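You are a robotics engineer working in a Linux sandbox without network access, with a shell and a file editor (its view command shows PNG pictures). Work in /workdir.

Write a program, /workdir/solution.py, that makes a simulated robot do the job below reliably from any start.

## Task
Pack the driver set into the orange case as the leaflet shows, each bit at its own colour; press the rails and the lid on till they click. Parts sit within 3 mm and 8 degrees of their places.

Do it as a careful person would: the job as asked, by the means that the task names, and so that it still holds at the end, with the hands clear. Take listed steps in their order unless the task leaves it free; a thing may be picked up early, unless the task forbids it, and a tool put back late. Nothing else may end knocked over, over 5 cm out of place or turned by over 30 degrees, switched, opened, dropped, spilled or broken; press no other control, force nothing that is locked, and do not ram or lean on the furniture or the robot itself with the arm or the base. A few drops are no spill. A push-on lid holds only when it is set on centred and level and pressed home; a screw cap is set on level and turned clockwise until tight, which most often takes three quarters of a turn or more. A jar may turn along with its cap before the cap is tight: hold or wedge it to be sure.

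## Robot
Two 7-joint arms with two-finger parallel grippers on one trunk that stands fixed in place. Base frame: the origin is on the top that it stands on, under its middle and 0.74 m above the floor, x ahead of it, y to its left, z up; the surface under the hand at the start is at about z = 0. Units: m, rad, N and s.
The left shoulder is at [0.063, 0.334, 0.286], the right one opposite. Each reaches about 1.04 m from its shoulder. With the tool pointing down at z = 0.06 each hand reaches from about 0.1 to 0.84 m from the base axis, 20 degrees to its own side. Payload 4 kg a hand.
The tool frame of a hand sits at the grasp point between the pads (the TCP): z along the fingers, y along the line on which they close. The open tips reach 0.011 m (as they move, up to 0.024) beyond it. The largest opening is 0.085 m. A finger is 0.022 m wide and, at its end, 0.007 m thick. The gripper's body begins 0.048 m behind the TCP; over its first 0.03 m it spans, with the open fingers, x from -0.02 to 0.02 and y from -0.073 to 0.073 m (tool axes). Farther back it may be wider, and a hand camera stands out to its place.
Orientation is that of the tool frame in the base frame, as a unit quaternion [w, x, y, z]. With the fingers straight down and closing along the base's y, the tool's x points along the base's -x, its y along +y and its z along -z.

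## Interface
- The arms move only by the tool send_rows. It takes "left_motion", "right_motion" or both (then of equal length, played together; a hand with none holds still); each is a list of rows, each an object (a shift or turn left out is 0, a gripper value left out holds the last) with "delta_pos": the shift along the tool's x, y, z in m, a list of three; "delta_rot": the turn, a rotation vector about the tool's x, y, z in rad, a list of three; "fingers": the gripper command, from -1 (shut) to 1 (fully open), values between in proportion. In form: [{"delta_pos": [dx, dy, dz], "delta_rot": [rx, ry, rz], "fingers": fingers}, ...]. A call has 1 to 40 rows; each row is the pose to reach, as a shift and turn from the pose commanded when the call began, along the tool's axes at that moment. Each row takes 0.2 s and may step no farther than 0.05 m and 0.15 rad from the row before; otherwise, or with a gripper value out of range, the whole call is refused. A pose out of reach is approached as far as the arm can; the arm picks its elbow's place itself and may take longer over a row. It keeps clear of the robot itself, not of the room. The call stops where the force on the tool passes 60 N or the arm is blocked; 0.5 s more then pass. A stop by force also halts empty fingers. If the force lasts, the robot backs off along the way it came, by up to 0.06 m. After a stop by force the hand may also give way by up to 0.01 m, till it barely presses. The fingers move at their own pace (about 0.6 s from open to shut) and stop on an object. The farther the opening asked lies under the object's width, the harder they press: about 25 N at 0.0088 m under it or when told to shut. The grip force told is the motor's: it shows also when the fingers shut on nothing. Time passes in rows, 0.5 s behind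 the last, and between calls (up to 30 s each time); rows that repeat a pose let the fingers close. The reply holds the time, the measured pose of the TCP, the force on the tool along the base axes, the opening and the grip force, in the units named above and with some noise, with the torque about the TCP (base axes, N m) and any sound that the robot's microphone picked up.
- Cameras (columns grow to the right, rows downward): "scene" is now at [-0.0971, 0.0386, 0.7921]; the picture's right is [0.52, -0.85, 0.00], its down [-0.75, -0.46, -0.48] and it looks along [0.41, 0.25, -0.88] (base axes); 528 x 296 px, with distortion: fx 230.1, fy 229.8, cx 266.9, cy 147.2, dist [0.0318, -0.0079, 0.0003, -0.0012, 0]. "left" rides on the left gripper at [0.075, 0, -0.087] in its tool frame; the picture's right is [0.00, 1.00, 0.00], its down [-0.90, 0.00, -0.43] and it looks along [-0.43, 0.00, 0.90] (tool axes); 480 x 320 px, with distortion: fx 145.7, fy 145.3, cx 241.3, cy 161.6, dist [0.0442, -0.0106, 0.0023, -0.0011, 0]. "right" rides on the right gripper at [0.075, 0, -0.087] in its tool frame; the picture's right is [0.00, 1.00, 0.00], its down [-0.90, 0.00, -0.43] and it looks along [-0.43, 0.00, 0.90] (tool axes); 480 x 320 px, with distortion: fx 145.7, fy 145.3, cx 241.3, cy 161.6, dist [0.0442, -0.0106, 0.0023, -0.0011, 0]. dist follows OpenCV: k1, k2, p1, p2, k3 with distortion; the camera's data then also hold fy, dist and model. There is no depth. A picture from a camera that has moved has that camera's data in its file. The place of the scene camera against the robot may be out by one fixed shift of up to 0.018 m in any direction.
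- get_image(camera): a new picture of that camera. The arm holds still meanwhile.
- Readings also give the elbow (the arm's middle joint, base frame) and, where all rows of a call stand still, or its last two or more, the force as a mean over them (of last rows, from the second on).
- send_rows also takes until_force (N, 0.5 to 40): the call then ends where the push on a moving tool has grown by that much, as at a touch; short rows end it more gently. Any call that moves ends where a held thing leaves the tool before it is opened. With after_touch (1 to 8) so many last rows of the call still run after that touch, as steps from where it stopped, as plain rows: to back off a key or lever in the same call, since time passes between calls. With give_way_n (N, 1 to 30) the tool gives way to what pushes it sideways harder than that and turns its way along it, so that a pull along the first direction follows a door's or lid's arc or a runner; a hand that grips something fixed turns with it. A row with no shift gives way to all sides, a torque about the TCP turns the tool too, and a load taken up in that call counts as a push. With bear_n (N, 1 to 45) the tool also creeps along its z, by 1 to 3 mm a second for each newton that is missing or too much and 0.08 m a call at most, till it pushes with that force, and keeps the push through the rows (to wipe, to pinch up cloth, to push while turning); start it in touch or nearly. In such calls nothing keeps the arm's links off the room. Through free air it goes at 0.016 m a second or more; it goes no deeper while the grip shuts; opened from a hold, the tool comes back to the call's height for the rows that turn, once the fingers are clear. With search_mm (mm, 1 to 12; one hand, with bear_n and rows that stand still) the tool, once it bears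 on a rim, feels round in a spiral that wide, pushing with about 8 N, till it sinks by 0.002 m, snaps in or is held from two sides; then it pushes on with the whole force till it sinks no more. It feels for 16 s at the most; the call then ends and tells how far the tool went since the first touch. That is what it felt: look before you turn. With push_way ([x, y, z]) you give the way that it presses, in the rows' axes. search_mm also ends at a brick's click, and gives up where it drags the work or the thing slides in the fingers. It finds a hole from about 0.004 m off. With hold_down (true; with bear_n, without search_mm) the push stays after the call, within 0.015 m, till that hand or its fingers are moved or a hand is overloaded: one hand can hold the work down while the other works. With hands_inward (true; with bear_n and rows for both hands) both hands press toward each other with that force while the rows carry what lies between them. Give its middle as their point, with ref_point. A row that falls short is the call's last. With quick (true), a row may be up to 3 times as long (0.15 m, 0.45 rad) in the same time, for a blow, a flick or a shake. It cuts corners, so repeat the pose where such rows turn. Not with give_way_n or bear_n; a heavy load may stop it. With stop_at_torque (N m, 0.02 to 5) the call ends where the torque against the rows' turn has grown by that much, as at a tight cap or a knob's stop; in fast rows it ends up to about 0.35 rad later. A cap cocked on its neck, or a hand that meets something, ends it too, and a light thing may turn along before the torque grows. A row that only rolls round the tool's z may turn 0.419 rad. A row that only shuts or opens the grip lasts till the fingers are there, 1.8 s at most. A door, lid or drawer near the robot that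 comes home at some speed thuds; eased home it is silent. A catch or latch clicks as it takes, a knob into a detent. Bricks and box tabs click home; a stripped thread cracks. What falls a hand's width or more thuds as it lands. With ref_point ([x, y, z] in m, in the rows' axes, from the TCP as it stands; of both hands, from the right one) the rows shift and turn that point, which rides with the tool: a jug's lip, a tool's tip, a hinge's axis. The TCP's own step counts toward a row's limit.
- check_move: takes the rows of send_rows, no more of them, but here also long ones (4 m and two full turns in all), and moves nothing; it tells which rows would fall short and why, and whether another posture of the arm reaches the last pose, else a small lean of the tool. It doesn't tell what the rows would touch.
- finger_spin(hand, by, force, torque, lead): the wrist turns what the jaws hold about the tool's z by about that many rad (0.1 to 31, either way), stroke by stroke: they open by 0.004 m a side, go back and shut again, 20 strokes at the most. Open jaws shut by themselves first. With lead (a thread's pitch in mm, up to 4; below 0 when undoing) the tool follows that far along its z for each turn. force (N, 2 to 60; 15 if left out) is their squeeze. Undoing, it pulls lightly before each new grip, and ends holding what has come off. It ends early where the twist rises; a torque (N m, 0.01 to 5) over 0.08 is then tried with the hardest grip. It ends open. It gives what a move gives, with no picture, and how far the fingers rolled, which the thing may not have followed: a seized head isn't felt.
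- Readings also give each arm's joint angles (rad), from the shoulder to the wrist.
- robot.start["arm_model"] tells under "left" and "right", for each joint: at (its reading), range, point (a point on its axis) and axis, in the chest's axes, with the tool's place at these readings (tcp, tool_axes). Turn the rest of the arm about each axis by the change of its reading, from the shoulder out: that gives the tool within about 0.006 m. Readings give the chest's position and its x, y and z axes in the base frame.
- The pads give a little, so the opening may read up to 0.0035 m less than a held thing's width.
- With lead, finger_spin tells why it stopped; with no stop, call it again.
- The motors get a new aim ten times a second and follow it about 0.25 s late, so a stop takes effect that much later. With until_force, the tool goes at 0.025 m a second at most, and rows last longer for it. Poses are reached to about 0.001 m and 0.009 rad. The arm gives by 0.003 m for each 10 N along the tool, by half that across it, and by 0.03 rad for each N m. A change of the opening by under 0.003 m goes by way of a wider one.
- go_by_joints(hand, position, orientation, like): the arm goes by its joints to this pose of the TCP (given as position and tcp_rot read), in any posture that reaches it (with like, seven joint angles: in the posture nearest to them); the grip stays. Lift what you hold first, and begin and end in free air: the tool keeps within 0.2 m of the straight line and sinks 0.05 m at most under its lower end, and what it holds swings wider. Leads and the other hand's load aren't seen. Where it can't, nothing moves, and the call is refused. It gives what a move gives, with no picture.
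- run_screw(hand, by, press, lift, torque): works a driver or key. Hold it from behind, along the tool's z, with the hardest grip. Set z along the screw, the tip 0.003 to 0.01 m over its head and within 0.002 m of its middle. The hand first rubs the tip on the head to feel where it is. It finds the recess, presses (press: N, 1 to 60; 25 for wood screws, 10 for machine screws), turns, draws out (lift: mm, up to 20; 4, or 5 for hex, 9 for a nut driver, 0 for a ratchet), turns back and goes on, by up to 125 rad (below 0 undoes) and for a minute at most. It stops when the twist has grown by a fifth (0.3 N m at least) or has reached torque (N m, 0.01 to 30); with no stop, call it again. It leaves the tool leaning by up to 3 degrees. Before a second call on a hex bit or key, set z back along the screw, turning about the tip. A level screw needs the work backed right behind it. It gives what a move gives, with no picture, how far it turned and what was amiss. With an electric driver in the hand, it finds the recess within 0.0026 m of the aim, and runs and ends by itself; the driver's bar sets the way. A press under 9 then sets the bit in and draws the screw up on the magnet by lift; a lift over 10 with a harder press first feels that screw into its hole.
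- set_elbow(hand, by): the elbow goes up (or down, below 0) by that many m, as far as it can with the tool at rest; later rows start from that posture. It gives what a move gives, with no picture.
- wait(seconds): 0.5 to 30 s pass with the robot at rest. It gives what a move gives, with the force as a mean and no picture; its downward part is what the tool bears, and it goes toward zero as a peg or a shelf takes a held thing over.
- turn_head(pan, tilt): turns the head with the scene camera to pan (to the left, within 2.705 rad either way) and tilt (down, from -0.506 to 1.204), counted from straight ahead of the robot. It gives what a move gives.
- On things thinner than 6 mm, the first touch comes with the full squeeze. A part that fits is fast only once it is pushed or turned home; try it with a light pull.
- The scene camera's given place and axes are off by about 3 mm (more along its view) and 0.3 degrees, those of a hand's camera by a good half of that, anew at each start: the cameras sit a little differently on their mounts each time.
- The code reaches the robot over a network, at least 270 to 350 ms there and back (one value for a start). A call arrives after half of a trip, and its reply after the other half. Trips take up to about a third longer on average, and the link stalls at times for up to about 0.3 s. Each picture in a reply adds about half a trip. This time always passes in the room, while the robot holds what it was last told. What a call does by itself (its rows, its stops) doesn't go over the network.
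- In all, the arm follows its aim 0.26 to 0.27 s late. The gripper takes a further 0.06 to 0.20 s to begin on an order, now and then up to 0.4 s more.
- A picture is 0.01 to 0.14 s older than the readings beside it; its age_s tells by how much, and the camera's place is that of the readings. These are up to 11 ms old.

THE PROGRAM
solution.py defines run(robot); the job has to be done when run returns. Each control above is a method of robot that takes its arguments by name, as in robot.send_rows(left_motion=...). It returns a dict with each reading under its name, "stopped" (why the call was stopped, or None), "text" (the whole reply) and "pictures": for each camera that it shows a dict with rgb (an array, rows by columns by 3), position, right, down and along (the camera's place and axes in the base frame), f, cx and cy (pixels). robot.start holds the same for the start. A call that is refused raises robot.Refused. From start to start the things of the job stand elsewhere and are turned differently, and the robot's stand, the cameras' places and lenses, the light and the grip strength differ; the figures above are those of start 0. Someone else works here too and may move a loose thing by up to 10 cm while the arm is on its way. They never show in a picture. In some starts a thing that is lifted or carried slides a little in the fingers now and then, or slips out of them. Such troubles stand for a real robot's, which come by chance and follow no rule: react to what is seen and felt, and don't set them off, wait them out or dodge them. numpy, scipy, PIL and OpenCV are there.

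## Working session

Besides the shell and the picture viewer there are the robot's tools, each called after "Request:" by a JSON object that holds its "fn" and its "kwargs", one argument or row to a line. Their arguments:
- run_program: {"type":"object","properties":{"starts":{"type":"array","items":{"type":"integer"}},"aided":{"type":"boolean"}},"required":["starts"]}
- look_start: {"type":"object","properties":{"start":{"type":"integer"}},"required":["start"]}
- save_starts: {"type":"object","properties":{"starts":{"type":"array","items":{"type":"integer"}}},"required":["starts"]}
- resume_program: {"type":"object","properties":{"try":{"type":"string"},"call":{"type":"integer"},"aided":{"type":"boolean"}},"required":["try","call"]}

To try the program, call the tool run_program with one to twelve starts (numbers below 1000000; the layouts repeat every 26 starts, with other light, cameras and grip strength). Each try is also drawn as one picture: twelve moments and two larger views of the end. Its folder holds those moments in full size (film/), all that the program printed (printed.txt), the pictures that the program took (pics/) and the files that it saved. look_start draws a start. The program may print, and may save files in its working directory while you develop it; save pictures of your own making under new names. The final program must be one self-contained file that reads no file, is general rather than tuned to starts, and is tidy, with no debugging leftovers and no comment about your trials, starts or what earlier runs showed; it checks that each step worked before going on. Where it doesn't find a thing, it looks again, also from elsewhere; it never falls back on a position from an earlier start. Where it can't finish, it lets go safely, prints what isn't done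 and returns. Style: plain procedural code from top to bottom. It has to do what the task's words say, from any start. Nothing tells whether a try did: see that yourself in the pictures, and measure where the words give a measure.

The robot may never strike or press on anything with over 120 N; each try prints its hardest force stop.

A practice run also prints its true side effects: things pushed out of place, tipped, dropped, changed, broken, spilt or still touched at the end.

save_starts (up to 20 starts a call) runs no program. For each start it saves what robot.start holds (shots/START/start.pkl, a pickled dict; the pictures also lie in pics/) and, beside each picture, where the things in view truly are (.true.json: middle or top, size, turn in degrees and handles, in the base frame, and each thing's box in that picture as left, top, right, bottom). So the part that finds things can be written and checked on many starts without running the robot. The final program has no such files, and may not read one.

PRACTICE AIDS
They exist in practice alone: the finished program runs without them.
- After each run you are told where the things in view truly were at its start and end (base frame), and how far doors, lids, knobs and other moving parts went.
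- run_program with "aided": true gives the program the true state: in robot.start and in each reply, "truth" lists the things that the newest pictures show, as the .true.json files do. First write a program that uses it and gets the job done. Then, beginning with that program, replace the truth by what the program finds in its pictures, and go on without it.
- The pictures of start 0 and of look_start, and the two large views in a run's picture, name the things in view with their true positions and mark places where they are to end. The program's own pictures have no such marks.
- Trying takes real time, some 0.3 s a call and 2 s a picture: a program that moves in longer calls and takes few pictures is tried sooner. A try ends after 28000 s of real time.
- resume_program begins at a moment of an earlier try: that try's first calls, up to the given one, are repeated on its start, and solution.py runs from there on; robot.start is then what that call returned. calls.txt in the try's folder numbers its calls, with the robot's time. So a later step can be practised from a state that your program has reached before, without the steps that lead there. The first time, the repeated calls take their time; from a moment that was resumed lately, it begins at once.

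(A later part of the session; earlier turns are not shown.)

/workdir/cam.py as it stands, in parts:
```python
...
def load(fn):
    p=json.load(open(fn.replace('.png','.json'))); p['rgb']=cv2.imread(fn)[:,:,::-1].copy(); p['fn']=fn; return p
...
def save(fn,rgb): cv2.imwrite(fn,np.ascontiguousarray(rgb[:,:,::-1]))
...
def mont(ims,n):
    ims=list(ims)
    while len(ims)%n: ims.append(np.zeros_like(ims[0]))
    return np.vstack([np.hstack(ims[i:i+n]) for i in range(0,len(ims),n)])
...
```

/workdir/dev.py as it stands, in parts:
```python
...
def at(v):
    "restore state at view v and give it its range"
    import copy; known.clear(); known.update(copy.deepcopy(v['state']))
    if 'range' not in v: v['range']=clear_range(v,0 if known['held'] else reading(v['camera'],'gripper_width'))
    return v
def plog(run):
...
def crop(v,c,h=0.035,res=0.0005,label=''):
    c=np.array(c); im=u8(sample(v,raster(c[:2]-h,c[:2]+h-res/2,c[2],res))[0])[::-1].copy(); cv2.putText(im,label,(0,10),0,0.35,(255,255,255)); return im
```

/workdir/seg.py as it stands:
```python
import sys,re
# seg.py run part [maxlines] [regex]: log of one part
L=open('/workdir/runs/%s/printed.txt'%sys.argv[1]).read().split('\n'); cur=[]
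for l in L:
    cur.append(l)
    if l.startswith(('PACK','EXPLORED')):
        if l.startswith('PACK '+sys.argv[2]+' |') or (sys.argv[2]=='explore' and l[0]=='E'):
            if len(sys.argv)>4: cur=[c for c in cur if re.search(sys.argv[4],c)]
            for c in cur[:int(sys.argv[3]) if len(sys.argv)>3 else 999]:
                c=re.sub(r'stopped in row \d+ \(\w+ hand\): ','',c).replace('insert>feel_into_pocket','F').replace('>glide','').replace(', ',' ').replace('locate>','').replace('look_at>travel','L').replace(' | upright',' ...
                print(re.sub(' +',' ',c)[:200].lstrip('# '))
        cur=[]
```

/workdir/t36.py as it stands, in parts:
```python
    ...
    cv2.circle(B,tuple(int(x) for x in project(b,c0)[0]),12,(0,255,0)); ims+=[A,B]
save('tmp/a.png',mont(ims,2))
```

```bash
cd /workdir; ./sm.sh 017; for s in 5 6; do echo == $s; grep -E "^(DROP|M examine|M new|M shows)" runs/017_start$s/printed.txt | cut -c1-150 | sed 's/  */ /g'; done
```

```text
start11 off {} | long rail plans3 SLIP | short rail plans3 SLIP | ratchet pecks26 | driver plans2 SLIP | socket 10 plans6 SLIP | socket 12 plans4 SLIP | socket 14 plans4 SLIP | extension plans16 thud,SLIP,SLIP | yellow plans2 thud,SLIP | socket 17 !!False -312.6 -308.1 -10.0 yaw 0 tilt 0 clicks 2 t 4029.4 call 1596 plans2 | socket 17 !!False -312.6 -308.1 -10.0 yaw 0 tilt 0 clicks 2 t 4078.4 call 1611 | Not done: socket 17, lid. | real 4090 cpu 196
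start12 off {} | ratchet pecks3 | socket 10 !!False 95.1 -51.4 7.0 yaw 0 tilt 90 clicks 2 t 718.8 call 279 plans2 SLIP | socket 10 !!False 95.1 -51.4 7.0 yaw 0 tilt 90 clicks 2 t 745.7 call 289 | extension plans5 SLIP | yellow pecks4 | socket 10 !!False 95.1 -51.4 7.0 yaw 0 tilt 90 clicks 2 t 2442.9 call 974 | socket 10 !!False 95.1 -51.4 7.0 yaw 0 tilt 90 clicks 2 t 2478.5 call 984 | Not done: socket 10, lid. | real 2605 cpu 130
start5 off {} | long rail plans2 SLIP | socket 8 plans4 SLIP,SLIP | socket 17 plans2 SLIP | extension plans2 | red pecks5 | yellow !!True -1.4 -1.3 0.0 yaw 0 tilt 6 clicks 2 t 1354.3 call 538 pecks7 plans2 SLIP | purple plans4 thud,SLIP | white plans2 SLIP | lid plans2 SLIP | The set is packed and the lid is on. | real 2087 cpu 109
start6 off {} | ratchet plans3 SLIP | socket 17 plans2 SLIP,pop | extension pecks7 plans6 SLIP,refused,refused | green plans3 SLIP | The set is packed and the lid is on. | real 2541 cpu 110
== 5
DROP long rail share 0.41 at [0.2838 0.2895 0.0763]
M examine | long rail | upright 1 pic 38 margin 0.05 [0.2176 0.3427 0. 1.6616] err 0.6 -0.3 0.0 tilt 0
M examine | long rail | upright 5 pic 38 margin 0.09 [0.2174 0.3428 0. 1.6634] err 0.4 -0.2 0.0 tilt 0
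DROP socket 8 share 0.00 at [0.3296 0.0216 0.0765]
M examine | socket 8 | inverted 1 pic 60 margin -0.06 [0.3294 0.0171 0. 0. ] err -13.6 -32.9 7.5 tilt 90
M examine | socket 8 | tipped 5 pic 60 margin -0.17 [0.3339 0.0413 0. 0.8039] err -9.1 -8.7 0.5 tilt 90
M new [[0.341, 0.047]] [0.343, 0.05, 0.006]
M examine | socket 8 | tipped 1 pic 66 margin 0.07 [0.3429 0.052 0. 3.2994] err -0.1 2.0 0.5 tilt 90
M examine | socket 8 | tipped 5 pic 66 margin 0.04 [0.343 0.0508 0. 3.3824] err -0.0 0.8 0.5 tilt 90
M examine | socket 8 | inverted 1 pic 72 margin 0.06 [ 0.2944 -0.0285 0. 0. ] err -5.6 -7.5 7.5 tilt 90
M examine | socket 8 | tipped 5 pic 72 margin 0.07 [ 0.2998 -0.021 0. 3.2745] err -0.2 0.0 0.5 tilt 90
M examine | socket 8 | upright 1 pic 78 margin 0.24 [ 0.2998 -0.0198 0. 0. ] err -0.2 0.2 -0.5 tilt 0
M examine | socket 8 | upright 5 pic 78 margin 0.23 [ 0.2999 -0.02 0. 0. ] err -0.1 -0.0 -0.5 tilt 0
M examine | socket 8 | inverted 1 pic 85 margin -0.02 [ 0.2995 -0.0028 0. 0. ] 
M examine | socket 8 | inverted 5 pic 85 margin -0.22 [0.2984 0.0023 0.0052 0. ] err -73.6 -231.7 -5.3 tilt 0
M new [[0.373, 0.239]] [0.372, 0.234, 0.024]
M examine | socket 8 | upright 1 pic 91 margin 0.34 [0.3723 0.2339 0.02 0. ] err 0.3 -0.1 9.5 tilt 0
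M examine | socket 8 | upright 5 pic 91 margin 0.28 [0.3718 0.2342 0.01 0. ] err -0.2 0.2 -0.5 tilt 0
DROP socket 17 share 0.00 at [0.3797 0.0049 0.0761]
M examine | socket 17 | upright 1 pic 111 margin 0.19 [0.3721 0.0053 0. 0. ] err 0.1 -0.7 -0.5 tilt 0
M examine | socket 17 | upright 5 pic 111 margin 0.21 [0.3723 0.0056 0. 0. ] err 0.3 -0.4 -0.5 tilt 0
DROP yellow share 0.00 at [ 0.4211 -0.2385 0.125 ]
M examine | yellow | upright 1 pic 135 margin 0.16 [ 0.4277 -0.2351 0.018 0. ] err 1.7 1.9 10.0 tilt 11
M examine | yellow | upright 5 pic 135 margin 0.10 [ 0.4262 -0.2369 0.008 0. ] err 0.2 0.1 0.0 tilt 11
M examine | purple | None 1 pic 158 margin -1.00 None 
M new [] False
M new [[0.437, 0.074]] [0.438, 0.075, 0.006]
M examine | purple | tipped 1 pic 161 margin 0.24 [0.4378 0.0766 0. 4.8085] err -0.2 1.6 -0.0 tilt 90
M examine | purple | tipped 5 pic 161 margin 0.21 [0.4377 0.0766 0. 4.8082] err -0.3 1.6 -0.0 tilt 90
M examine | purple | tipped 1 pic 167 margin 0.34 [0.4603 0.0015 0. 4.7175] err -0.7 1.5 -0.0 tilt 90
M examine | purple | tipped 5 pic 167 margin 0.28 [0.4604 0.0017 0. 4.7039] err -0.6 1.7 -0.0 tilt 90
M examine | purple | inverted 1 pic 173 margin 0.25 [ 0.2393 -0.0002 0. 0. ] err -0.7 -0.2 0.0 tilt 0
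M examine | purple | upright 5 pic 173 margin 0.20 [0.2399 0.0002 0. 0. ] err -0.1 0.2 0.0 tilt 0
DROP white share 0.93 at [0.4074 0.0891 0.1054]
M examine | white | None 1 pic 183 margin -1.00 None 
M new [[0.424, 0.0]] [0.421, 0.007, 0.025]
M examine | white | upright 1 pic 185 margin 0.47 [0.4208 0.0068 0. 0. ] err -0.2 -0.2 0.0 tilt 0
M examine | white | upright 5 pic 185 margin 0.22 [0.4207 0.0066 0. 0. ] err -0.3 -0.4 0.0 tilt 0
M shows white 0.01 pic 196
DROP lid share 0.27 at [0.4033 0.3545 0.1388]
M examine | lid | upright 1 pic 200 margin -0.12 [0.3334 0.4128 0. 4.8067] err -87.6 -8.2 -0.5 tilt 0
M examine | lid | upright 5 pic 200 margin -0.23 [0.3336 0.4127 0. 4.7993] err -87.4 -8.3 -0.5 tilt 0
M new [[0.436, 0.465], [0.384, 0.511], [0.454, 0.515]] [0.421, 0.421, 0.046]
M examine | lid | upright 1 pic 206 margin -0.16 [0.4095 0.5546 0. 4.7694] err -11.5 133.6 -0.5 tilt 0
M examine | lid | upright 1 pic 207 margin -0.20 [0.3462 0.4132 0. 1.6725] err -74.8 -7.8 -0.5 tilt 0
M examine | lid | upright 1 pic 208 margin 0.21 [0.4201 0.4205 0. 1.6672] err -0.9 -0.5 -0.5 tilt 0
M examine | lid | upright 5 pic 208 margin 0.16 [0.4207 0.4206 0. 1.67 ] err -0.3 -0.4 -0.5 tilt 0
M shows red 0.04 pic 215
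M shows purple 0.02 pic 215
M shows white -0.09 pic 215
== 6
DROP ratchet share 0.94 at [0.3389 0.1457 0.0703]
M examine | ratchet | upright 1 pic 46 margin -0.52 [ 0.0757 -0.0832 0. 2.9952] err -228.4 -182.2 -20.5 tilt 0
M new [[0.273, 0.077], [0.297, 0.103]] [0.304, 0.099, 0.032]
M examine | ratchet | upright 1 pic 48 margin -0.16 [0.3123 0.103 0. 3.6437] err 8.2 4.0 -20.5 tilt 0
M examine | ratchet | upright 1 pic 49 margin -0.02 [0.2588 0.0735 0.02 0.4974] err -45.0 -25.4 -0.5 tilt 0
M examine | ratchet | upright 5 pic 49 margin -0.40 [0.2566 0.0719 0.0184 0.4865] err -47.3 -27.0 -2.1 tilt 0
M new [[0.258, 0.074], [0.29, 0.092]] [0.304, 0.099, 0.032]
M examine | ratchet | upright 1 pic 55 margin -0.13 [0.3118 0.1032 0. 3.6723] err 7.7 4.2 -20.5 tilt 0
M examine | ratchet | upright 5 pic 55 margin 0.27 [0.3041 0.0992 0.02 3.6572] err -0.0 0.2 -0.5 tilt 0
M examine | ratchet | upright 1 pic 61 margin 0.04 [ 0.3144 -0.2546 0. 5.2207] err -26.5 45.2 -0.5 tilt 0
M examine | ratchet | upright 5 pic 61 margin 0.14 [ 0.3407 -0.3004 0. 2.0943] err -0.3 -0.3 -0.5 tilt 0
DROP socket 17 share 0.00 at [0.4217 0.0323 0.0755]
M examine | socket 17 | upright 1 pic 91 margin 0.19 [0.4214 0.0318 0. 0. ] err -0.6 -0.2 -0.5 tilt 0
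M examine | socket 17 | upright 5 pic 91 margin 0.17 [0.4215 0.0318 0. 0. ] err -0.5 -0.2 -0.5 tilt 0
DROP extension share 0.18 at [ 0.3035 -0.1109 0.0764]
M examine | extension | tipped 1 pic 101 margin -0.12 [ 0.2968 -0.1235 0. 4.6468] err -0.2 -23.5 -0.5 tilt 90
M examine | extension | tipped 5 pic 101 margin 0.15 [ 0.2966 -0.0999 0. 4.6101] err -0.4 0.1 -0.5 tilt 90
M examine | extension | tipped 1 pic 108 margin 0.10 [ 0.2934 -0.1 0. 4.5946] err -0.6 0.0 -0.5 tilt 90
M examine | extension | tipped 5 pic 108 margin 0.12 [ 0.2938 -0.1001 0. 4.6003] err -0.2 -0.1 -0.5 tilt 90
M examine | extension | tipped 1 pic 115 margin 0.21 [ 0.2935 -0.1001 0. 4.6037] err -0.5 -0.1 0.5 tilt 90
M examine | extension | tipped 5 pic 115 margin 0.15 [ 0.2934 -0.1 0. 4.5966] err -0.6 0.0 0.5 tilt 90
M examine | extension | upright 1 pic 121 margin 0.13 [ 0.3201 -0.0005 0. 0. ] err 0.1 -0.5 0.0 tilt 0
M examine | extension | upright 5 pic 121 margin -0.05 [ 0.3202 -0.0003 0. 0. ] err 0.2 -0.3 0.0 tilt 0
M new [[0.315, 0.008]] [0.32, 0.0, 0.027]
M examine | extension | upright 1 pic 127 margin 0.13 [ 0.3207 -0.0003 0. 0. ] err 0.7 -0.3 0.0 tilt 0
M examine | extension | upright 5 pic 127 margin -0.08 [ 0.3203 -0.0002 0. 0. ] err 0.3 -0.2 0.0 tilt 0
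M new [[0.319, -0.008]] [0.32, 0.0, 0.027]
M examine | extension | upright 1 pic 133 margin 0.12 [ 0.3207 -0.0005 0. 0. ] err 0.7 -0.5 0.0 tilt 0
M examine | extension | upright 5 pic 133 margin -0.11 [ 0.3203 -0.0003 0. 0. ] err 0.3 -0.3 0.0 tilt 0
M new [[0.35, 0.009]] [0.32, 0.0, 0.027]
M examine | extension | tipped 1 pic 139 margin -0.06 [0.3281 0.0055 0. 3.7008] err 8.1 5.5 -20.5 tilt 0
M examine | extension | upright 5 pic 139 margin -0.05 [ 0.3203 -0.0001 0. 0. ] err 0.3 -0.1 0.0 tilt 0
M new [] False
M new [[0.33, -0.005]] [0.32, 0.0, 0.027]
M new [] False
M new [] [0.32, 0.0, 0.027]
M new [] [0.32, 0.0, 0.027]
M new [[0.433, 0.359], [0.353, 0.367]] False
M examine | extension | tipped 1 pic 150 margin -0.05 [0.4209 0.3269 0.068 3.1922] 
M examine | extension | tipped 5 pic 150 margin -0.15 [0.4175 0.3246 0.0595 3.208 ] err 97.5 324.6 39.0 tilt 0
M examine | extension | tipped 1 pic 155 margin 0.01 [0.3391 0.3991 0.068 1.6775] err 19.1 399.1 47.5 tilt 0
M examine | extension | tipped 5 pic 155 margin -0.18 [0.3386 0.401 0.0599 1.6745] err 18.6 401.0 39.4 tilt 0
M new [] [0.32, 0.0, 0.027]
M new [] [0.32, 0.0, 0.027]
M new [] False
M new [] False
M new [] False
M new [] False
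M new [] False
M new [[0.343, 0.475]] False
M examine | extension | tipped 1 pic 168 margin 0.02 [0.3229 0.4632 0. 4.8952] 
M examine | extension | tipped 5 pic 168 margin -0.18 [0.3331 0.4457 0.0594 7.9147] err 13.1 445.7 38.9 tilt 0
M new [] False
M new [] False
M examine | extension | upright 1 pic 181 margin 0.06 [ 0.3201 -0.0002 0. 0. ] err 0.1 -0.2 0.0 tilt 0
M examine | extension | upright 5 pic 181 margin -0.14 [ 0.3202 -0.0003 0. 0. ] err 0.2 -0.3 0.0 tilt 0
M new [[0.316, 0.008]] [0.32, 0.0, 0.027]
M examine | extension | upright 1 pic 187 margin 0.14 [ 0.3207 -0.0003 0. 0. ] err 0.7 -0.3 0.0 tilt 0
M examine | extension | upright 5 pic 187 margin -0.09 [ 0.3203 -0.0003 0. 0. ] err 0.3 -0.3 0.0 tilt 0
M new [] [0.32, 0.0, 0.027]
M new [[0.349, 0.009]] [0.32, 0.0, 0.027]
M examine | extension | tipped 1 pic 194 margin -0.08 [0.3286 0.0045 0. 3.6878] err 8.6 4.5 -20.5 tilt 0
M examine | extension | upright 5 pic 194 margin -0.07 [ 0.3203 -0.0001 0. 0. ] err 0.3 -0.1 0.0 tilt 0
M new [] False
M new [] [0.32, 0.0, 0.027]
M new [] False
M new [] [0.32, 0.0, 0.027]
M new [] [0.32, 0.0, 0.027]
M new [] False
M new [] [0.32, 0.0, 0.027]
M new [] [0.32, 0.0, 0.027]
M new [[0.392, -0.516]] False
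M examine | extension | upright 1 pic 208 margin -0.25 [ 0.3913 -0.5206 0. 0. ] 
M new [] False
M new [[0.41, -0.514]] False
M examine | extension | upright 1 pic 211 margin -0.26 [ 0.3945 -0.5143 0. 0. ] 
M new [] False
M new [] False
M new [] False
M new [] False
M new [] False
DROP green share 0.20 at [0.4242 0.0224 0.1259]
M examine | green | tipped 1 pic 239 margin 0.26 [0.4214 0.0202 0. 1.6157] err 0.4 -4.8 -0.0 tilt 90
M examine | green | tipped 5 pic 239 margin 0.25 [0.4211 0.027 0. 4.7545] err 0.1 2.0 -0.0 tilt 90
M examine | green | upright 1 pic 245 margin 0.41 [ 0.3203 -0.0003 0. 0. ] err 0.3 -0.3 0.0 tilt 0
M examine | green | upright 5 pic 245 margin 0.31 [ 0.32 -0.0001 0. 0. ] err 0.0 -0.1 0.0 tilt 0
M shows red 0.06 pic 272
M shows orange 0.06 pic 272
M shows white -0.07 pic 272
M shows white -0.21 pic 273
```

```bash
cd /workdir; python seg.py 017_start11 "socket 17" 60 'M |PLAN|pick|PACK|slip' | cut -c1-190 | head -50
```

```text
M examine | socket 17 1 pic 435 margin .31 [ .5632 -.0858 . . ] err .2 .2 -.5 tilt 0
M examine | socket 17 4 pic 435 margin .16 [ .5635 -.0858 . . ] err .5 .2 -.5 tilt 0
PLAN socket 17 None
PLAN socket 17 ('right' 'pitch' [-.96 -.96] 'cost' [6.81 1.92] 'lift' [.1 .04] array([ .5635 -.0858 . 1.5708]) array([ .34 -.02 . 2.0944]) 'upright' 'upright')
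1559 pick>travel r 392.9 [.5633 -.1047 .1348] [.3 .8 -.5] .0302 
1560 pick r 3922.2 [.5633 -.1046 .1348] [-.5 -1.0 .1] .0356 
1561 pick pic 439
M pick>still_there | socket 17 pic 439 score .00 shift 1.5 err -.6 -.9 .0 -.0 tilt 0
M examine | socket 17 1 pic 440 margin .31 [ .5632 -.0858 . . ] err .2 .2 -.5 tilt 0
M examine | socket 17 5 pic 440 margin .13 [ .5633 -.0858 . . ] err .3 .2 -.5 tilt 0
PLAN socket 17 None
PLAN socket 17 ('right' 'pitch' [-.96 -.96] 'cost' [6.81 1.92] 'lift' [.1 .04] array([ .5633 -.0858 . 1.5708]) array([ .34 -.02 . 2.0944]) 'upright' 'upright')
1576 pick>travel r 3973.5 [.5626 -.1055 .1347] [.1 -.2 -.2] .0356 
1577 pick r 3974.6 [.5627 -.1053 .1348] [-.1 .0 .0] .0356 
1578 pick pic 445
M pick>still_there | socket 17 pic 445 score .00 shift 1.0 err -.0 -.7 .0 -.0 tilt 0
1579 pick r 398.1 [.5628 -.1039 .0346] [-.3 .0 -.3] .0356 
1580 pick r 3981.6 [.5631 -.1045 .0349] [.1 -.8 -.4] .0205 
1581 pick>let_go r 3982.8 [.5631 -.1045 .0348] [-.3 -.1 .5] .0349 
1582 pick>let_go r 3985.8 [.5628 -.1055 .1343] [.8 -.2 -.1] .0349 
M examine | socket 17 1 pic 446 margin .32 [ .5624 -.0854 . . ] err -.6 -.4 -.5 tilt 0
M examine | socket 17 5 pic 446 margin .12 [ .5626 -.0853 . . ] err -.4 -.3 -.5 tilt 0
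PLAN socket 17 None
PLAN socket 17 None
PACK socket 17 | False -312.6 -308.1 -1.0 yaw 0 tilt 0 clicks 2 t 4029.4 call 1596
M examine | socket 17 1 pic 451 margin .27 [ .5627 -.0852 . . ] err -.3 -.2 -.5 tilt 0
M examine | socket 17 5 pic 451 margin .13 [ .5627 -.0854 . . ] err -.3 -.4 -.5 tilt 0
PLAN socket 17 None
PLAN socket 17 None
PACK socket 17 | False -312.6 -308.1 -1.0 yaw 0 tilt 0 clicks 2 t 4078.4 call 1611
```

```bash
cd /workdir; grep -n -E "^(PLAN|PACK|DROP|The )" runs/017_start11/printed.txt | sed 's/  */ /g' | cut -c1-170 | sed -n 38,100p
```

```text
686:DROP socket 12 share 0.00 at [ 0.2779 -0.173 0.0757]
687:The socket 12 has slipped out of the fingers.
701:PLAN socket 12 None
702:PLAN socket 12 ('left', 'pitch', [-0.0, -0.0], 'cost', [0.0, 0.0], 'lift', [0.04, 0.04], array([ 0.2584, -0.1814, 0. , 0.4536]), array([ 0.34 , -0.16 , 0. , 0.5236]),
729:PLAN socket 12 None
730:PLAN socket 12 ('left', 'pitch', [0.6, -0.97], 'cost', [1.63, 1.94], 'lift', [0.1, 0.04], array([ 0.3413, -0.1591, 0. , 0.5175]), array([ 0.24, -0.14, 0. , 0. ]), 'ti
760:PLAN socket 12 ('left', 'pitch', [-0.0, -0.0], 'cost', [0.0, 0.0], 'lift', [0.04, 0.06], array([ 0.2401, -0.1405, 0. , 0.7854]), array([0.2271, 0.1254, 0.01 , 1.6929]
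779:PACK socket 12 | True -0.4 -1.2 0.0 yaw 0 tilt 0 clicks 2 t 1589.7 call 645
783:PLAN socket 14 ('right', 'pitch', [-0.0, -0.0], 'cost', [0.0, 0.0], 'lift', [0.04, 0.06], array([0.3478, 0.0104, 0. , 4.152 ]), array([0.2236, 0.1553, 0.01 , 4.8346])
796:The socket 14 has slipped out of the fingers.
825:PLAN socket 14 None
826:PLAN socket 14 ('left', 'pitch', [-0.0, -0.0], 'cost', [0.0, 0.0], 'lift', [0.04, 0.04], array([ 0.2279, -0.1172, 0. , -0.0732]), array([ 0.32, -0.12, 0. , 0. ]), 'ti
850:PLAN socket 14 None
851:PLAN socket 14 ('left', 'pitch', [-0.78, 0.79], 'cost', [1.59, 1.58], 'lift', [0.04, 0.04], array([ 0.3199, -0.1222, 0. , 0.0441]), array([ 0.34 , -0.02 , 0. , 0.5236
877:PLAN socket 14 ('right', 'pitch', [-0.0, -0.0], 'cost', [0.0, 0.0], 'lift', [0.04, 0.06], array([ 0.3403, -0.0195, 0. , 4.1888]), array([0.2236, 0.1553, 0.01 , 4.8346
900:PACK socket 14 | True 0.0 0.1 0.0 yaw 0 tilt 0 clicks 2 t 1854.2 call 745
904:PLAN socket 17 ('right', 'pitch', [-0.0, -0.0], 'cost', [0.61, 0.0], 'lift', [0.1, 0.06], array([ 0.593 , -0.1182, 0. , 4.8485]), array([0.2196, 0.188 , 0.01 , 4.8292
914:PLAN socket 17 ('right', 'pitch', [-0.0, -0.0], 'cost', [0.69, 0.0], 'lift', [0.1, 0.06], array([ 0.593 , -0.1183, 0. , 1.7069]), array([0.2196, 0.188 , 0.01 , 1.6876
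928:PLAN socket 17 ('right', 'pitch', [0.15, 0.15], 'cost', [0.82, 0.3], 'lift', [0.1, 0.06], array([ 0.593 , -0.1181, 0. , 1.1833]), array([0.2196, 0.188 , 0.01 , 1.6876
941:DROP socket 17 share 0.00 at [ 0.5931 -0.1188 0.137 ]
942:The socket 17 has slipped out of the fingers.
965:PLAN socket 17 None
966:PLAN socket 17 ('right', 'pitch', [-0.96, -0.96], 'cost', [2.78, 1.92], 'lift', [0.1, 0.04], array([ 0.565 , -0.0863, 0. , 1.5708]), array([ 0.24 , -0.04 , 0. , 2.618
989:PLAN socket 17 None
990:PLAN socket 17 ('right', 'pitch', [-0.96, -0.96], 'cost', [2.78, 1.92], 'lift', [0.1, 0.04], array([ 0.5648, -0.0863, 0. , 1.5708]), array([ 0.24 , -0.04 , 0. , 2.618
1016:PLAN socket 17 None
1017:PLAN socket 17 ('right', 'pitch', [0.96, 0.96], 'cost', [2.78, 2.66], 'lift', [0.1, 0.04], array([ 0.5649, -0.0863, 0. , 1.5708]), array([ 0.32 , -0.12 , 0. , 2.0944
1040:PLAN socket 17 None
1041:PLAN socket 17 ('right', 'pitch', [-0.96, -0.96], 'cost', [3.79, 1.92], 'lift', [0.1, 0.04], array([ 0.5651, -0.0861, 0. , 1.5708]), array([ 0.24 , -0.04 , 0. , 2.61
1068:PLAN socket 17 None
1069:PLAN socket 17 ('right', 'pitch', [0.96, 0.96], 'cost', [3.8, 2.66], 'lift', [0.1, 0.04], array([ 0.565 , -0.086 , 0. , 1.5708]), array([ 0.32 , -0.12 , 0. , 2.0944]
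1092:PLAN socket 17 None
1093:PLAN socket 17 ('right', 'pitch', [-0.96, -0.96], 'cost', [4.82, 1.92], 'lift', [0.1, 0.04], array([ 0.564 , -0.0857, 0. , 1.5708]), array([ 0.24 , -0.04 , 0. , 2.61
1120:PLAN socket 17 None
1121:PLAN socket 17 ('right', 'pitch', [0.96, 0.96], 'cost', [4.81, 2.66], 'lift', [0.1, 0.04], array([ 0.5636, -0.0858, 0. , 1.5708]), array([ 0.32 , -0.12 , 0. , 2.0944
1144:PLAN socket 17 None
1145:PLAN socket 17 ('right', 'pitch', [-0.96, -0.96], 'cost', [5.81, 1.92], 'lift', [0.1, 0.04], array([ 0.5637, -0.0859, 0. , 1.5708]), array([ 0.24 , -0.04 , 0. , 2.61
1172:PLAN socket 17 None
1173:PLAN socket 17 ('right', 'pitch', [0.96, 0.96], 'cost', [5.81, 2.66], 'lift', [0.1, 0.04], array([ 0.5638, -0.0859, 0. , 1.5708]), array([ 0.32 , -0.12 , 0. , 2.0944
1186:PLAN extension ('right', 'pitch', [-0.0, -0.0], 'cost', [0.0, 0.0], 'lift', [0.04, 0.06], array([ 0.4148, -0.1182, 0. , 3.6652]), array([0.2158, 0.2208, 0.01 , 4.829
1198:DROP extension share 0.37 at [0.3397 0.0076 0.0778]
1199:The extension has slipped out of the fingers.
1229:PLAN extension None
1230:PLAN extension ('right', 'pitch', [-0.78, 0.79], 'cost', [1.56, 1.58], 'lift', [0.04, 0.04], array([ 0.3625, -0.0316, 0. , 5.1266]), array([ 0.28 , -0.06 , 0. , 5.75
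1466:PLAN extension ('right', 'pitch', [-0.0, -0.0], 'cost', [0.0, 0.0], 'lift', [0.04, 0.06], array([ 0.2804, -0.06 , 0. , 1.8326]), array([0.2158, 0.2208, 0.01 , 1.6876
1665:PLAN extension ('right', 'pitch', [-0.0, -0.0], 'cost', [0.0, 0.0], 'lift', [0.04, 0.06], array([ 0.2801, -0.0598, 0. , 1.8326]), array([0.2158, 0.2208, 0.01 , 1.687
1689:PACK extension | True 0.4 -1.0 0.0 yaw 0 tilt 0 clicks 2 t 3540.9 call 1385
1693:PLAN red ('right', 'pitch', [-0.0, -0.0], 'cost', [0.27, 0.0], 'lift', [0.08, 0.04], array([ 0.483 , -0.1333, 0.008 , 1.575 ]), array([0.1954, 0.0669, 0.02 , 1.688 ]
1712:PACK red | True 1.5 -0.5 0.0 yaw 0 tilt 0 clicks 2 t 3573.8 call 1402
1716:PLAN orange ('right', 'pitch', [-0.0, -0.0], 'cost', [0.3, 0.0], 'lift', [0.08, 0.08], array([ 0.4831, -0.0555, 0.008 , 4.7166]), array([0.193 , 0.0868, 0.02 , 4.829
1735:PACK orange | True 0.6 -0.8 0.0 yaw 0 tilt 0 clicks 2 t 3610.7 call 1419
1739:PLAN yellow ('right', 'pitch', [-0.0, -0.0], 'cost', [0.3, 0.0], 'lift', [0.08, 0.08], array([ 0.4846, -0.1852, 0.008 , 1.575 ]), array([0.1908, 0.1064, 0.02 , 1.689
1751:DROP yellow share 0.54 at [ 0.3265 -0.0268 0.126 ]
1752:The yellow has slipped out of the fingers.
1773:PLAN yellow ('right', 'pitch', [-0.0, -0.0], 'cost', [0.0, 0.0], 'lift', [0.04, 0.08], array([ 0.3772, -0.0796, 0. , 3.927 ]), array([0.1908, 0.1064, 0.02 , 4.831 ])
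1793:PACK yellow | True -0.2 -0.1 0.0 yaw 0 tilt 0 clicks 2 t 3701.0 call 1463
1797:PLAN green ('right', 'pitch', [-0.0, -0.0], 'cost', [0.27, 0.0], 'lift', [0.08, 0.08], array([ 0.4823, -0.0034, 0.008 , 4.7166]), array([0.1885, 0.1266, 0.02 , 4.829
1816:PACK green | True 0.0 0.4 0.0 yaw 0 tilt 0 clicks 2 t 3737.0 call 1480
1820:PLAN blue ('right', 'pitch', [-0.0, -0.0], 'cost', [0.26, 0.0], 'lift', [0.08, 0.08], array([ 0.4826, -0.0812, 0.008 , 4.7166]), array([0.1862, 0.1464, 0.02 , 4.8301
1839:PACK blue | True 0.1 -0.0 0.0 yaw 0 tilt 0 clicks 2 t 3775.9 call 1497
1843:PLAN purple ('right', 'pitch', [-0.0, -0.0], 'cost', [0.0, 0.0], 'lift', [0.04, 0.08], array([ 0.4836, -0.1591, 0.008 , 3.9312]), array([0.1825, 0.1787, 0.02 , 4.829
1863:PACK purple | True 0.7 -1.1 0.0 yaw 0 tilt 0 clicks 2 t 3811.0 call 1515
1867:PLAN white ('right', 'pitch', [-0.0, -0.0], 'cost', [0.0, 0.0], 'lift', [0.04, 0.08], array([ 0.4829, -0.0292, 0.008 , 1.8368]), array([0.1802, 0.1986, 0.02 , 1.6881
```

```bash
cd /workdir; cat > ln.sh <<'E'
#!/bin/bash
# ln.sh run from to [regex]
sed -n "$2,$3p" runs/$1/printed.txt | grep -E "${4:-.}" | sed -E 's/stopped in row [0-9]+ \(\w+ hand\): //; s/insert>feel_into_pocket/F/; s/>glide//; s/, / /g; s/locate>//; s/look_at>travel/L/; s/ +/ /g; s/([^0-9])0\./\1./g; s/^# //; s/array//g' | cut -c1-${W:-170}
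E
chmod +x ln.sh; ./ln.sh 017_start11 904 1020 'pick'; echo; ./ln.sh 017_start11 1 686 'ratchet|feel' | grep -n -A14 "PLAN ratchet" | head -20;  ./ln.sh 017_start11 1 686 'ratchet|feel' | grep -B6 "PACK ratchet"
```

```text
748 pick>travel r 1863.1 [.5925 -.1181 .1353] [-.4 .8 .4] .0295 
749 pick r 1864.3 [.5924 -.1181 .1354] [.1 -.8 -.1] .0348 
750 pick pic 189
M pick>still_there | socket 17 | upright pic 189 score .80 shift .0 err -.0 -.2 .0 -.0 tilt 0
751 pick r 1869.7 [.5926 -.118 .0476] [-.5 -.1 .3] .0348 touch
752 pick r 1871.6 [.5931 -.1173 .1364] [.3 .2 -1.6] .0348 
755 pick>travel r 1875.1 [.5923 -.1802 .1445] [-.5 -.6 -.3] .0348 
756 pick>travel r 1885.1 [.5925 -.1178 .176] [.3 .0 -.1] .0348 
757 pick>travel r 1886.4 [.5935 -.1178 .1362] [-.8 .2 .5] .0348 
758 pick r 1887.5 [.5934 -.1186 .1362] [.1 -.4 .4] .0348 
759 pick pic 191
M pick>still_there | socket 17 | upright pic 191 score .69 shift .4 err -.1 .2 .0 -.0 tilt 0
760 pick r 1892.5 [.5928 -.1187 .0577] [-.4 -.9 .2] .0348 touch
761 pick r 1894.2 [.5929 -.1182 .1366] [.6 .4 .2] .0348 
766 pick>travel r 1902.6 [.5398 -.0878 .1447] [.3 .9 -.5] .0348 
767 pick>travel r 1907.1 [.5926 -.1188 .1778] [.0 -.1 -.9] .0348 
768 pick>travel r 1908.4 [.5932 -.1188 .1375] [.4 1.1 -.4] .0348 
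769 pick r 1909.4 [.5931 -.1188 .1377] [-.2 .3 -.5] .0348 
770 pick pic 193
M pick>still_there | socket 17 | upright pic 193 score .74 shift .6 err .5 .2 .0 -.0 tilt 0
771 pick r 1915.0 [.5933 -.1194 .0367] [.0 .5 .8] .0348 
772 pick r 1916.5 [.5928 -.1195 .0366] [-.5 -.6 .6] .0232 
773 pick r 1919.5 [.5929 -.1187 .1378] [.2 .4 .2] .0232 
795 pick>travel r 1966.1 [.4603 -.0966 .1449] [.8 1.2 .4] .0298 
796 pick>travel r 1972.6 [.5651 -.1053 .1346] [.1 1.2 .2] .0298 
797 pick r 1973.8 [.5651 -.1053 .1345] [.1 .1 -.6] .0346 
798 pick pic 201
M pick>still_there | socket 17 | upright pic 201 score .00 shift 1.2 err -.9 -1.2 .0 -.0 tilt 0
814 pick>travel r 2026.4 [.5648 -.1057 .1344] [.2 .1 -.1] .0346 
815 pick r 2027.4 [.5646 -.1054 .1345] [.1 -.7 -.6] .0346 
816 pick pic 207
M pick>still_there | socket 17 | upright pic 207 score .00 shift .7 err -.4 -.9 .0 -.0 tilt 0
817 pick r 2033.0 [.565 -.1054 .0349] [-.3 -.2 -.3] .0346 
818 pick r 2034.2 [.565 -.1053 .0348] [.2 .9 -1.2] .0205 
819 pick>let_go r 2035.6 [.565 -.1053 .0348] [.1 -.7 .1] .0347 
820 pick>let_go r 2038.7 [.5649 -.106 .1339] [.8 -.3 .2] .0347 
836 pick>travel r 2097.9 [.5649 -.1056 .1348] [.7 .4 .0] .0347 
837 pick r 2098.9 [.5649 -.1056 .1347] [.0 .3 .8] .0347 
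838 pick pic 213

4:PLAN ratchet ('right' 'pitch' [-.0 -.0] 'cost' [.0 .0] 'lift' [.04 .04] ([ .3899 -.2731 . 4.4006]) ([.259 .1511 .014 1.6852]) 'upright' 'upright')
5-M pick>still_there | ratchet | upright pic 78 score .77 shift 1.7 err .8 2.4 .0 .0 tilt 0
6-265 F>lower r 719.6 [.2589 .1514 .053] [.9 1.8 .7] .0137 touch
7-266 F r 721.1 [.2595 .151 .0634] [.5 -.7 -1.0] .0137 
8-267 F r 722.1 [.2529 .1499 .0648] [-.2 -.3 -1.8] .0137 
9-268 F>lower r 724.4 [.2535 .1505 .0535] [-.1 .0 -.1] .0137 touch
10-269 F r 725.6 [.2588 .1505 .0585] [.1 .0 -1.3] .0137 
11-270 F>lower r 727.6 [.2594 .1499 .052] [-.6 -.5 .4] .0137 touch
12-271 F r 728.8 [.2582 .1523 .0569] [-.4 .1 -1.4] .0137 
13-272 F>lower r 730.5 [.2588 .1522 .0528] [-.4 .4 -.5] .0137 touch
14-273 F r 731.7 [.2585 .1511 .0582] [1.3 -.1 -1.1] .0137 
15-274 F>lower r 733.5 [.2591 .1503 .0523] [.6 -.5 .0] .0137 touch
16-275 F r 734.8 [.2597 .1511 .0573] [-.5 -.3 -1.3] .0137 
17-276 F>lower r 736.7 [.2595 .1511 .0526] [-.7 .2 -.4] .0137 touch
18-277 F r 738.0 [.2578 .1514 .0573] [.7 .0 -.7] .0137 
311 F r 789.5 [.2562 .1543 .0566] [.6 -.8 -.5] .0137 
312 F>lower r 791.3 [.2574 .1535 .0519] [-.3 -1.4 2.7] .0137 touch
313 F r 792.5 [.2599 .1523 .0566] [-.1 -.3 -1.1] .0137 
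314 F>lower r 794.4 [.2597 .152 .0518] [.4 -1.2 .9] .0137 touch
315 F r 795.6 [.2608 .1481 .0567] [-.2 .0 -.8] .0137 
316 F>lower r 798.1 [.26 .1486 .0458] [-.6 -.7 -1.7] .0137 touch
PACK ratchet | True -.5 -1.1 .0 yaw 0 tilt 0 clicks 2 t 804.1 call 321
```

```bash
cd /workdir; export OMP_NUM_THREADS=1; grep -E "^M .*ratchet" runs/017_start11/printed.txt | cut -c1-140; grep -n -E "M examine \| socket 10|PLAN socket 10" runs/017_start12/printed.txt | sed 's/  */ /g' | cut -c1-140 | head -12; python seg.py 017_start6 "socket 17" 80 'insert' | tail -7; cat > vw.py <<'E'
from dev import *
# vw.py run:pic ... -> tmp/a.png
ims=[]; C={}
for a in sys.argv[1:]:
    r,ks=a.split(':')
    if r not in C: C[r]=pickle.load(open(f'runs/{r}/out.pkl','rb'))
    for k in ks.split(','):
        im=np.array(C[r][int(k)]['rgb'])[:210].copy(); cv2.putText(im,k,(2,12),0,0.4,(255,255,255)); ims.append(im)
save('tmp/a.png',mont(ims,2))
E
python vw.py 017_start11:189,195 017_start12:73,75
```

```text
M locate>inspect | ratchet | upright pic 77 score 0.79 shift 0.5 err -0.1 0.9 0.0 0.1 tilt 0
M pick>still_there | ratchet | upright pic 78 score 0.77 shift 1.7 err 0.8 2.4 0.0 0.0 tilt 0
271:PLAN socket 10 ('right', 'pitch', [-0.0, -0.0], 'cost', [0.0, 0.0], 'lift', [0.04, 0.06], array([ 0.2451, -0.0402, 0. , 5.2829]), array(
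289:M examine | socket 10 | tipped 1 pic 64 margin -0.22 [ 0.2542 -0.0391 0. 9.2677] err -115.8 -159.1 -27.5 tilt 38
296:M examine | socket 10 | inverted 1 pic 66 margin -0.05 [0.5357 0.0897 0. 0. ] 
307:M examine | socket 10 | inverted 5 pic 66 margin -0.17 [0.5263 0.0916 0. 0. ] err 156.3 -28.4 -21.5 tilt 38
314:M examine | socket 10 | inverted 1 pic 72 margin 0.28 [0.3768 0.1033 0.02 0. ] err 6.8 -16.7 -1.5 tilt 38
323:M examine | socket 10 | inverted 5 pic 72 margin 0.11 [0.3777 0.1014 0.02 0. ] err 7.7 -18.6 -1.5 tilt 38
324:PLAN socket 10 None
325:PLAN socket 10 ('left', 'pitch', [-0.96, -0.96], 'cost', [2.8, 1.92], 'lift', [0.06, 0.04], array([0.3777, 0.1014, 0.02 , 1.5708]), arra
339:M examine | socket 10 | tipped 1 pic 78 margin 0.33 [0.3628 0.1121 0.02 1.6059] err -0.2 -0.9 0.5 tilt 90
348:M examine | socket 10 | tipped 5 pic 78 margin 0.20 [0.3626 0.1119 0.02 1.5996] err -0.4 -1.1 0.5 tilt 90
349:PLAN socket 10 None
350:PLAN socket 10 None
377 insert pic 97
M insert>track_case | case pic 97 score .59 shift .2 err .1 .0 -.0 -.5 tilt 0
378 insert r 955.4 [.3925 .1254 .1013] [-.8 -.1 -.3] .0232 
379 F>lower r 962.4 [.3922 .1266 .0457] [.4 -.2 .6] .0232 touch
380 insert>let_go r 963.9 [.3922 .1266 .0456] [-.5 -.2 -.5] .0273 heard: pop
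381 insert>let_go r 966.1 [.392 .126 .1059] [.2 2.1 -.3] .0273 
```

View /workdir/tmp/a.png

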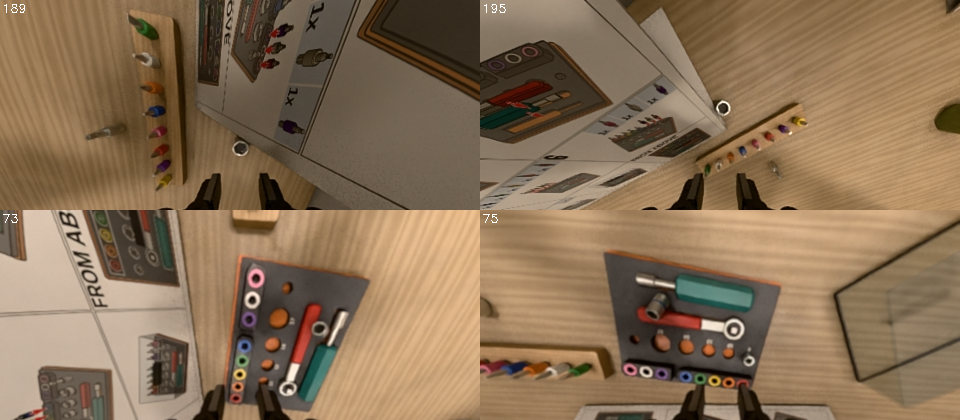

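```bash
cd /workdir; for f in runs/01[4-7]*/printed.txt; do awk -v f=$f '/heard: pop/{p=$0} /^PACK/{if(p!=""){print substr(f,6,12), $2,$3, p; p=""}}' $f; done | sed 's/insert>//; s/>glide//' | cut -c1-150; python seg.py 017_start6 extension 70 'pick|REFUS|PLAN|set_down' | cut -c1-230 | sed -n 8,34p; ./ln.sh 017_start11 1230 1689 'PLAN|pick|slip|set_down|carry' | tail -32 | cut -c1-140
```

```text
015_start0/p socket 17 # 297 let_go l 708.1 [0.3698, 0.3066, 0.0458] [-0.6, -0.7, -0.1] 0.0293 heard: pop
015_start10/ socket 17 # 282 let_go r 671.6 [0.2645, 0.2075, 0.0464] [-0.1, 0.9, 0.4] 0.0292 heard: pop
015_start15/ socket 17 # 230 let_go r 594.3 [0.3409, 0.1932, 0.0454] [0.4, 0.3, -0.2] 0.0292 heard: pop
016_start5/p long rail # 100 feel_into_pocket r 311.2 [0.4088, 0.1927, 0.0664] [-0.2, 0.6, -0.8] 0.02 heard: pop
017_start6/p socket 17 # 380 let_go r 963.9 [0.3922, 0.1266, 0.0456] [-0.5, -0.2, -0.5] 0.0273 heard: pop
392 pick r 984.0 [.2835 -.1549 .0772] [.0 .0 -.6] .0132 
PLAN extension None
PLAN extension ('right' 'pitch' [.78 -.79] 'cost' [1.56 1.58] 'lift' [.04 .04] array([ .2966 -.0999 . 4.6101]) array([ .52 -.14 . 5.236]) 'tipped' 'upright')
407 pick>travel r 1034.5 [.2966 -.0956 .0665] [-.5 .6 -.6] .0302 
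408 pick r 1035.8 [.297 -.0961 .0664] [.3 .2 .7] .0245 
409 pick pic 106
M pick>still_there | extension | tipped pic 106 score .61 shift 1.0 err .1 .9 .0 -.0 tilt 90
410 pick r 1038.9 [.2967 -.0959 .0261] [-.6 .1 .4] .0245 
411 pick r 104.6 [.2966 -.096 .0259] [.4 -.7 -.1] .0128 
412 pick r 1042.3 [.2964 -.0955 .0663] [.0 -.5 -.5] .0128 
carry>travel REFUSED go_by_joints it found no way there; nothing moved [ .32 -.198 .18 ]
414 set_down>lower r 1049.3 [.2968 -.0965 .0259] [-.1 -.5 .1] .0128 touch
415 set_down>let_go r 1051.0 [.2968 -.0965 .0258] [.2 .9 .1] .0257 
416 set_down>let_go r 1052.9 [.2971 -.0962 .0666] [-.2 -.2 -.6] .0257 
PLAN extension None
PLAN extension ('right' 'pitch' [.78 -.79] 'cost' [1.56 1.58] 'lift' [.04 .04] array([ .2938 -.1001 . 4.6003]) array([ .52 -.14 . 4.7124]) 'tipped' 'upright')
429 pick>travel r 1101.5 [.2944 -.0967 .0661] [.7 .0 .3] .0257 
430 pick r 1102.6 [.2944 -.0967 .0662] [-.6 -.2 -.2] .0257 
431 pick pic 113
M pick>still_there | extension | tipped pic 113 score .64 shift .8 err .3 .5 1.0 .0 tilt 90
432 pick r 1105.7 [.2942 -.0966 .0266] [.7 .2 .4] .0257 
433 pick r 1107.0 [.2945 -.0966 .0259] [-1.7 .4 .7] .0128 
434 pick r 1108.7 [.2942 -.0962 .0669] [-.5 .7 -.4] .0128 
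carry>travel REFUSED go_by_joints it found no way there; nothing moved [ .32 -.198 .18 ]
437 set_down>lower r 1117.4 [.2939 -.097 .026] [.1 -.3 1.5] .0128 touch
438 set_down>let_go r 1118.7 [.2939 -.097 .026] [.1 .0 -.3] .0258 
439 set_down>let_go r 112.6 [.2942 -.0966 .0666] [.4 .1 -.3] .0258 
M pick>still_there | extension | tipped pic 260 score .84 shift 2.4 err 1.2 1.1 1.0 .0 tilt 90
1009 pick r 2604.7 [.3614 -.0273 .0263] [.9 -.4 .0] .0247 
1010 pick r 2606.1 [.3613 -.0275 .0261] [.5 .9 -.5] .0128 
1011 pick r 2607.8 [.3606 -.0274 .0652] [-.7 .4 .1] .0128 
1012 carry>travel r 2612.1 [.2817 -.1055 .0384] [.9 -.4 -.3] .0128 
1013 carry>travel r 2616.3 [.2975 -.0699 .0712] [.2 .2 -.5] .0128 
1014 set_down>lower r 2621.5 [.2973 -.0695 .0313] [.2 -.3 -.8] .0128 touch
1015 set_down>let_go r 2622.7 [.2973 -.0695 .0312] [-.5 -.1 -.8] .0178 
1016 set_down>let_go r 2624.3 [.2968 -.0697 .0708] [-.1 .0 .0] .0178 
PLAN extension ('right' 'pitch' [-.0 -.0] 'cost' [.0 .0] 'lift' [.04 .06] ([ .2804 -.06 . 1.8326]) ([.2158 .2208 .01 1.6876]) 'upright' 'upr
1203 pick>travel>park l 3113.2 [.4527 .4634 .2182] [-.5 -.4 1.2] .0304 
1204 pick>travel>park l 3117.3 [.0596 .6801 .32] [-.5 -1.1 -.1] .0304 
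1205 pick>travel r 3121.6 [.4033 -.4524 .2124] [-.6 .0 .2] .0296 
1206 pick>travel r 3125.7 [.2801 -.0601 .117] [.1 -.1 .2] .0296 
1207 pick>travel r 3127.3 [.2803 -.06 .0767] [.7 -.6 -.4] .0296 
1208 pick r 3128.5 [.2805 -.0598 .077] [.2 -.4 -.4] .0248 
1210 pick pic 332
M pick>still_there | extension | upright pic 332 score .14 shift .6 err .6 -.4 .0 .0 tilt 0
PLAN extension ('right' 'pitch' [-.0 -.0] 'cost' [.0 .0] 'lift' [.04 .06] ([ .2801 -.0598 . 1.8326]) ([.2158 .2208 .01 1.6876]) 'upright' 'u
1365 pick>travel>park l 3499.7 [.4521 .4612 .2175] [-.8 -.8 .9] .0304 
1366 pick>travel>park l 3503.8 [.0599 .6797 .3201] [.4 .1 .2] .0304 
1367 pick>travel r 3508.1 [.4045 -.4523 .2123] [-.2 .8 -.5] .0296 
1368 pick>travel r 3512.2 [.2799 -.0599 .1169] [-.6 .3 -.1] .0296 
1369 pick>travel r 3513.7 [.2804 -.06 .0768] [-.3 -.6 .2] .0296 
1370 pick r 3514.9 [.2804 -.06 .0769] [-.7 .3 -.3] .0249 
1372 pick pic 392
M pick>still_there | extension | upright pic 392 score .24 shift .5 err .5 -.5 .0 .0 tilt 0
1373 pick r 3518.5 [.28 -.0598 .0372] [.5 -.8 -1.1] .0249 
1374 pick r 3519.9 [.28 -.0597 .0371] [-.4 .4 .0] .0128 
1375 pick r 3521.8 [.2797 -.06 .077] [-.3 -.8 -.2] .0128 
1376 carry>travel r 3523.2 [.2804 -.0598 .117] [.1 .1 -.6] .0128 
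1377 carry>travel r 3526.2 [.2148 .2212 .1066] [.5 .0 .0] .0128 
```

```bash
cd /workdir; export OMP_NUM_THREADS=1; grep -h -E "still_there \| extension \| upright" runs/01[4-7]*/printed.txt | sed -E 's/.*score (\S+).*/\1/' | tr '\n' ' '; echo; grep -E "M examine \| extension" runs/017_start11/printed.txt | sed 's/  */ /g' | cut -c24-120 | head -12; cat > t37.py <<'E'
from dev import *
V=plog('017_start11'); ims=[]
ks=[332,392]+[i for i,v in enumerate(V) if 255<=i<=266]
for k in ks:
    v=at(V[k]); t=v['truth'].get('extension')
    if t: ims.append(crop(v,t['centre'],0.04,0.0006,str(k)))
save('tmp/a.png',mont(ims,7))
E
python t37.py
```

```text
-0.10 -0.08 0.37 0.13 0.02 -0.21 -0.23 0.38 0.51 0.44 0.42 0.46 0.44 0.44 0.41 0.13 -0.01 0.54 0.19 0.17 0.35 0.14 0.24 0.13 0.16 -0.30 0.21 0.02 0.25 0.34 0.14 0.18 
 tipped 1 pic 249 margin -0.08 [ 0.4546 -0.1225 0. 7.9622] err 91.6 -91.5 -0.5 tilt 90
 tipped 5 pic 249 margin -0.15 [ 0.4634 -0.0925 0.018 0.5248] err 100.4 -61.5 17.5 tilt 90
 tipped 1 pic 255 margin 0.04 [ 0.3616 -0.0319 0. 5.1129] err -1.4 -0.9 -0.5 tilt 90
 tipped 5 pic 255 margin 0.05 [ 0.3625 -0.0316 0. 5.1266] err -0.5 -0.6 -0.5 tilt 90
 upright 1 pic 261 margin 0.24 [ 0.2808 -0.0596 0. 0. ] err 0.8 -0.6 0.0 tilt 0
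 upright 5 pic 261 margin -0.08 [ 0.2806 -0.0593 0. 0. ] err 0.6 -0.3 0.0 tilt 0
 upright 1 pic 267 margin 0.24 [ 0.2802 -0.0593 0. 0. ] err 0.2 -0.3 0.0 tilt 0
 upright 5 pic 267 margin -0.08 [ 0.2804 -0.0594 0. 0. ] err 0.4 -0.4 0.0 tilt 0
 tipped 1 pic 272 margin -0.04 [0.533 0.0529 0. 4.735 ] err 253.0 111.9 -20.5 tilt 0
 tipped 5 pic 272 margin -0.17 [0.5358 0.0839 0. 4.6214] err 255.8 142.9 -20.5 tilt 0
 tipped 1 pic 281 margin -0.06 [ 0.2888 -0.0651 0. 2.473 ] err 8.8 -6.1 -20.5 tilt 0
 upright 5 pic 281 margin -0.07 [ 0.2805 -0.0594 0. 0. ] err 0.5 -0.4 0.0 tilt 0
```

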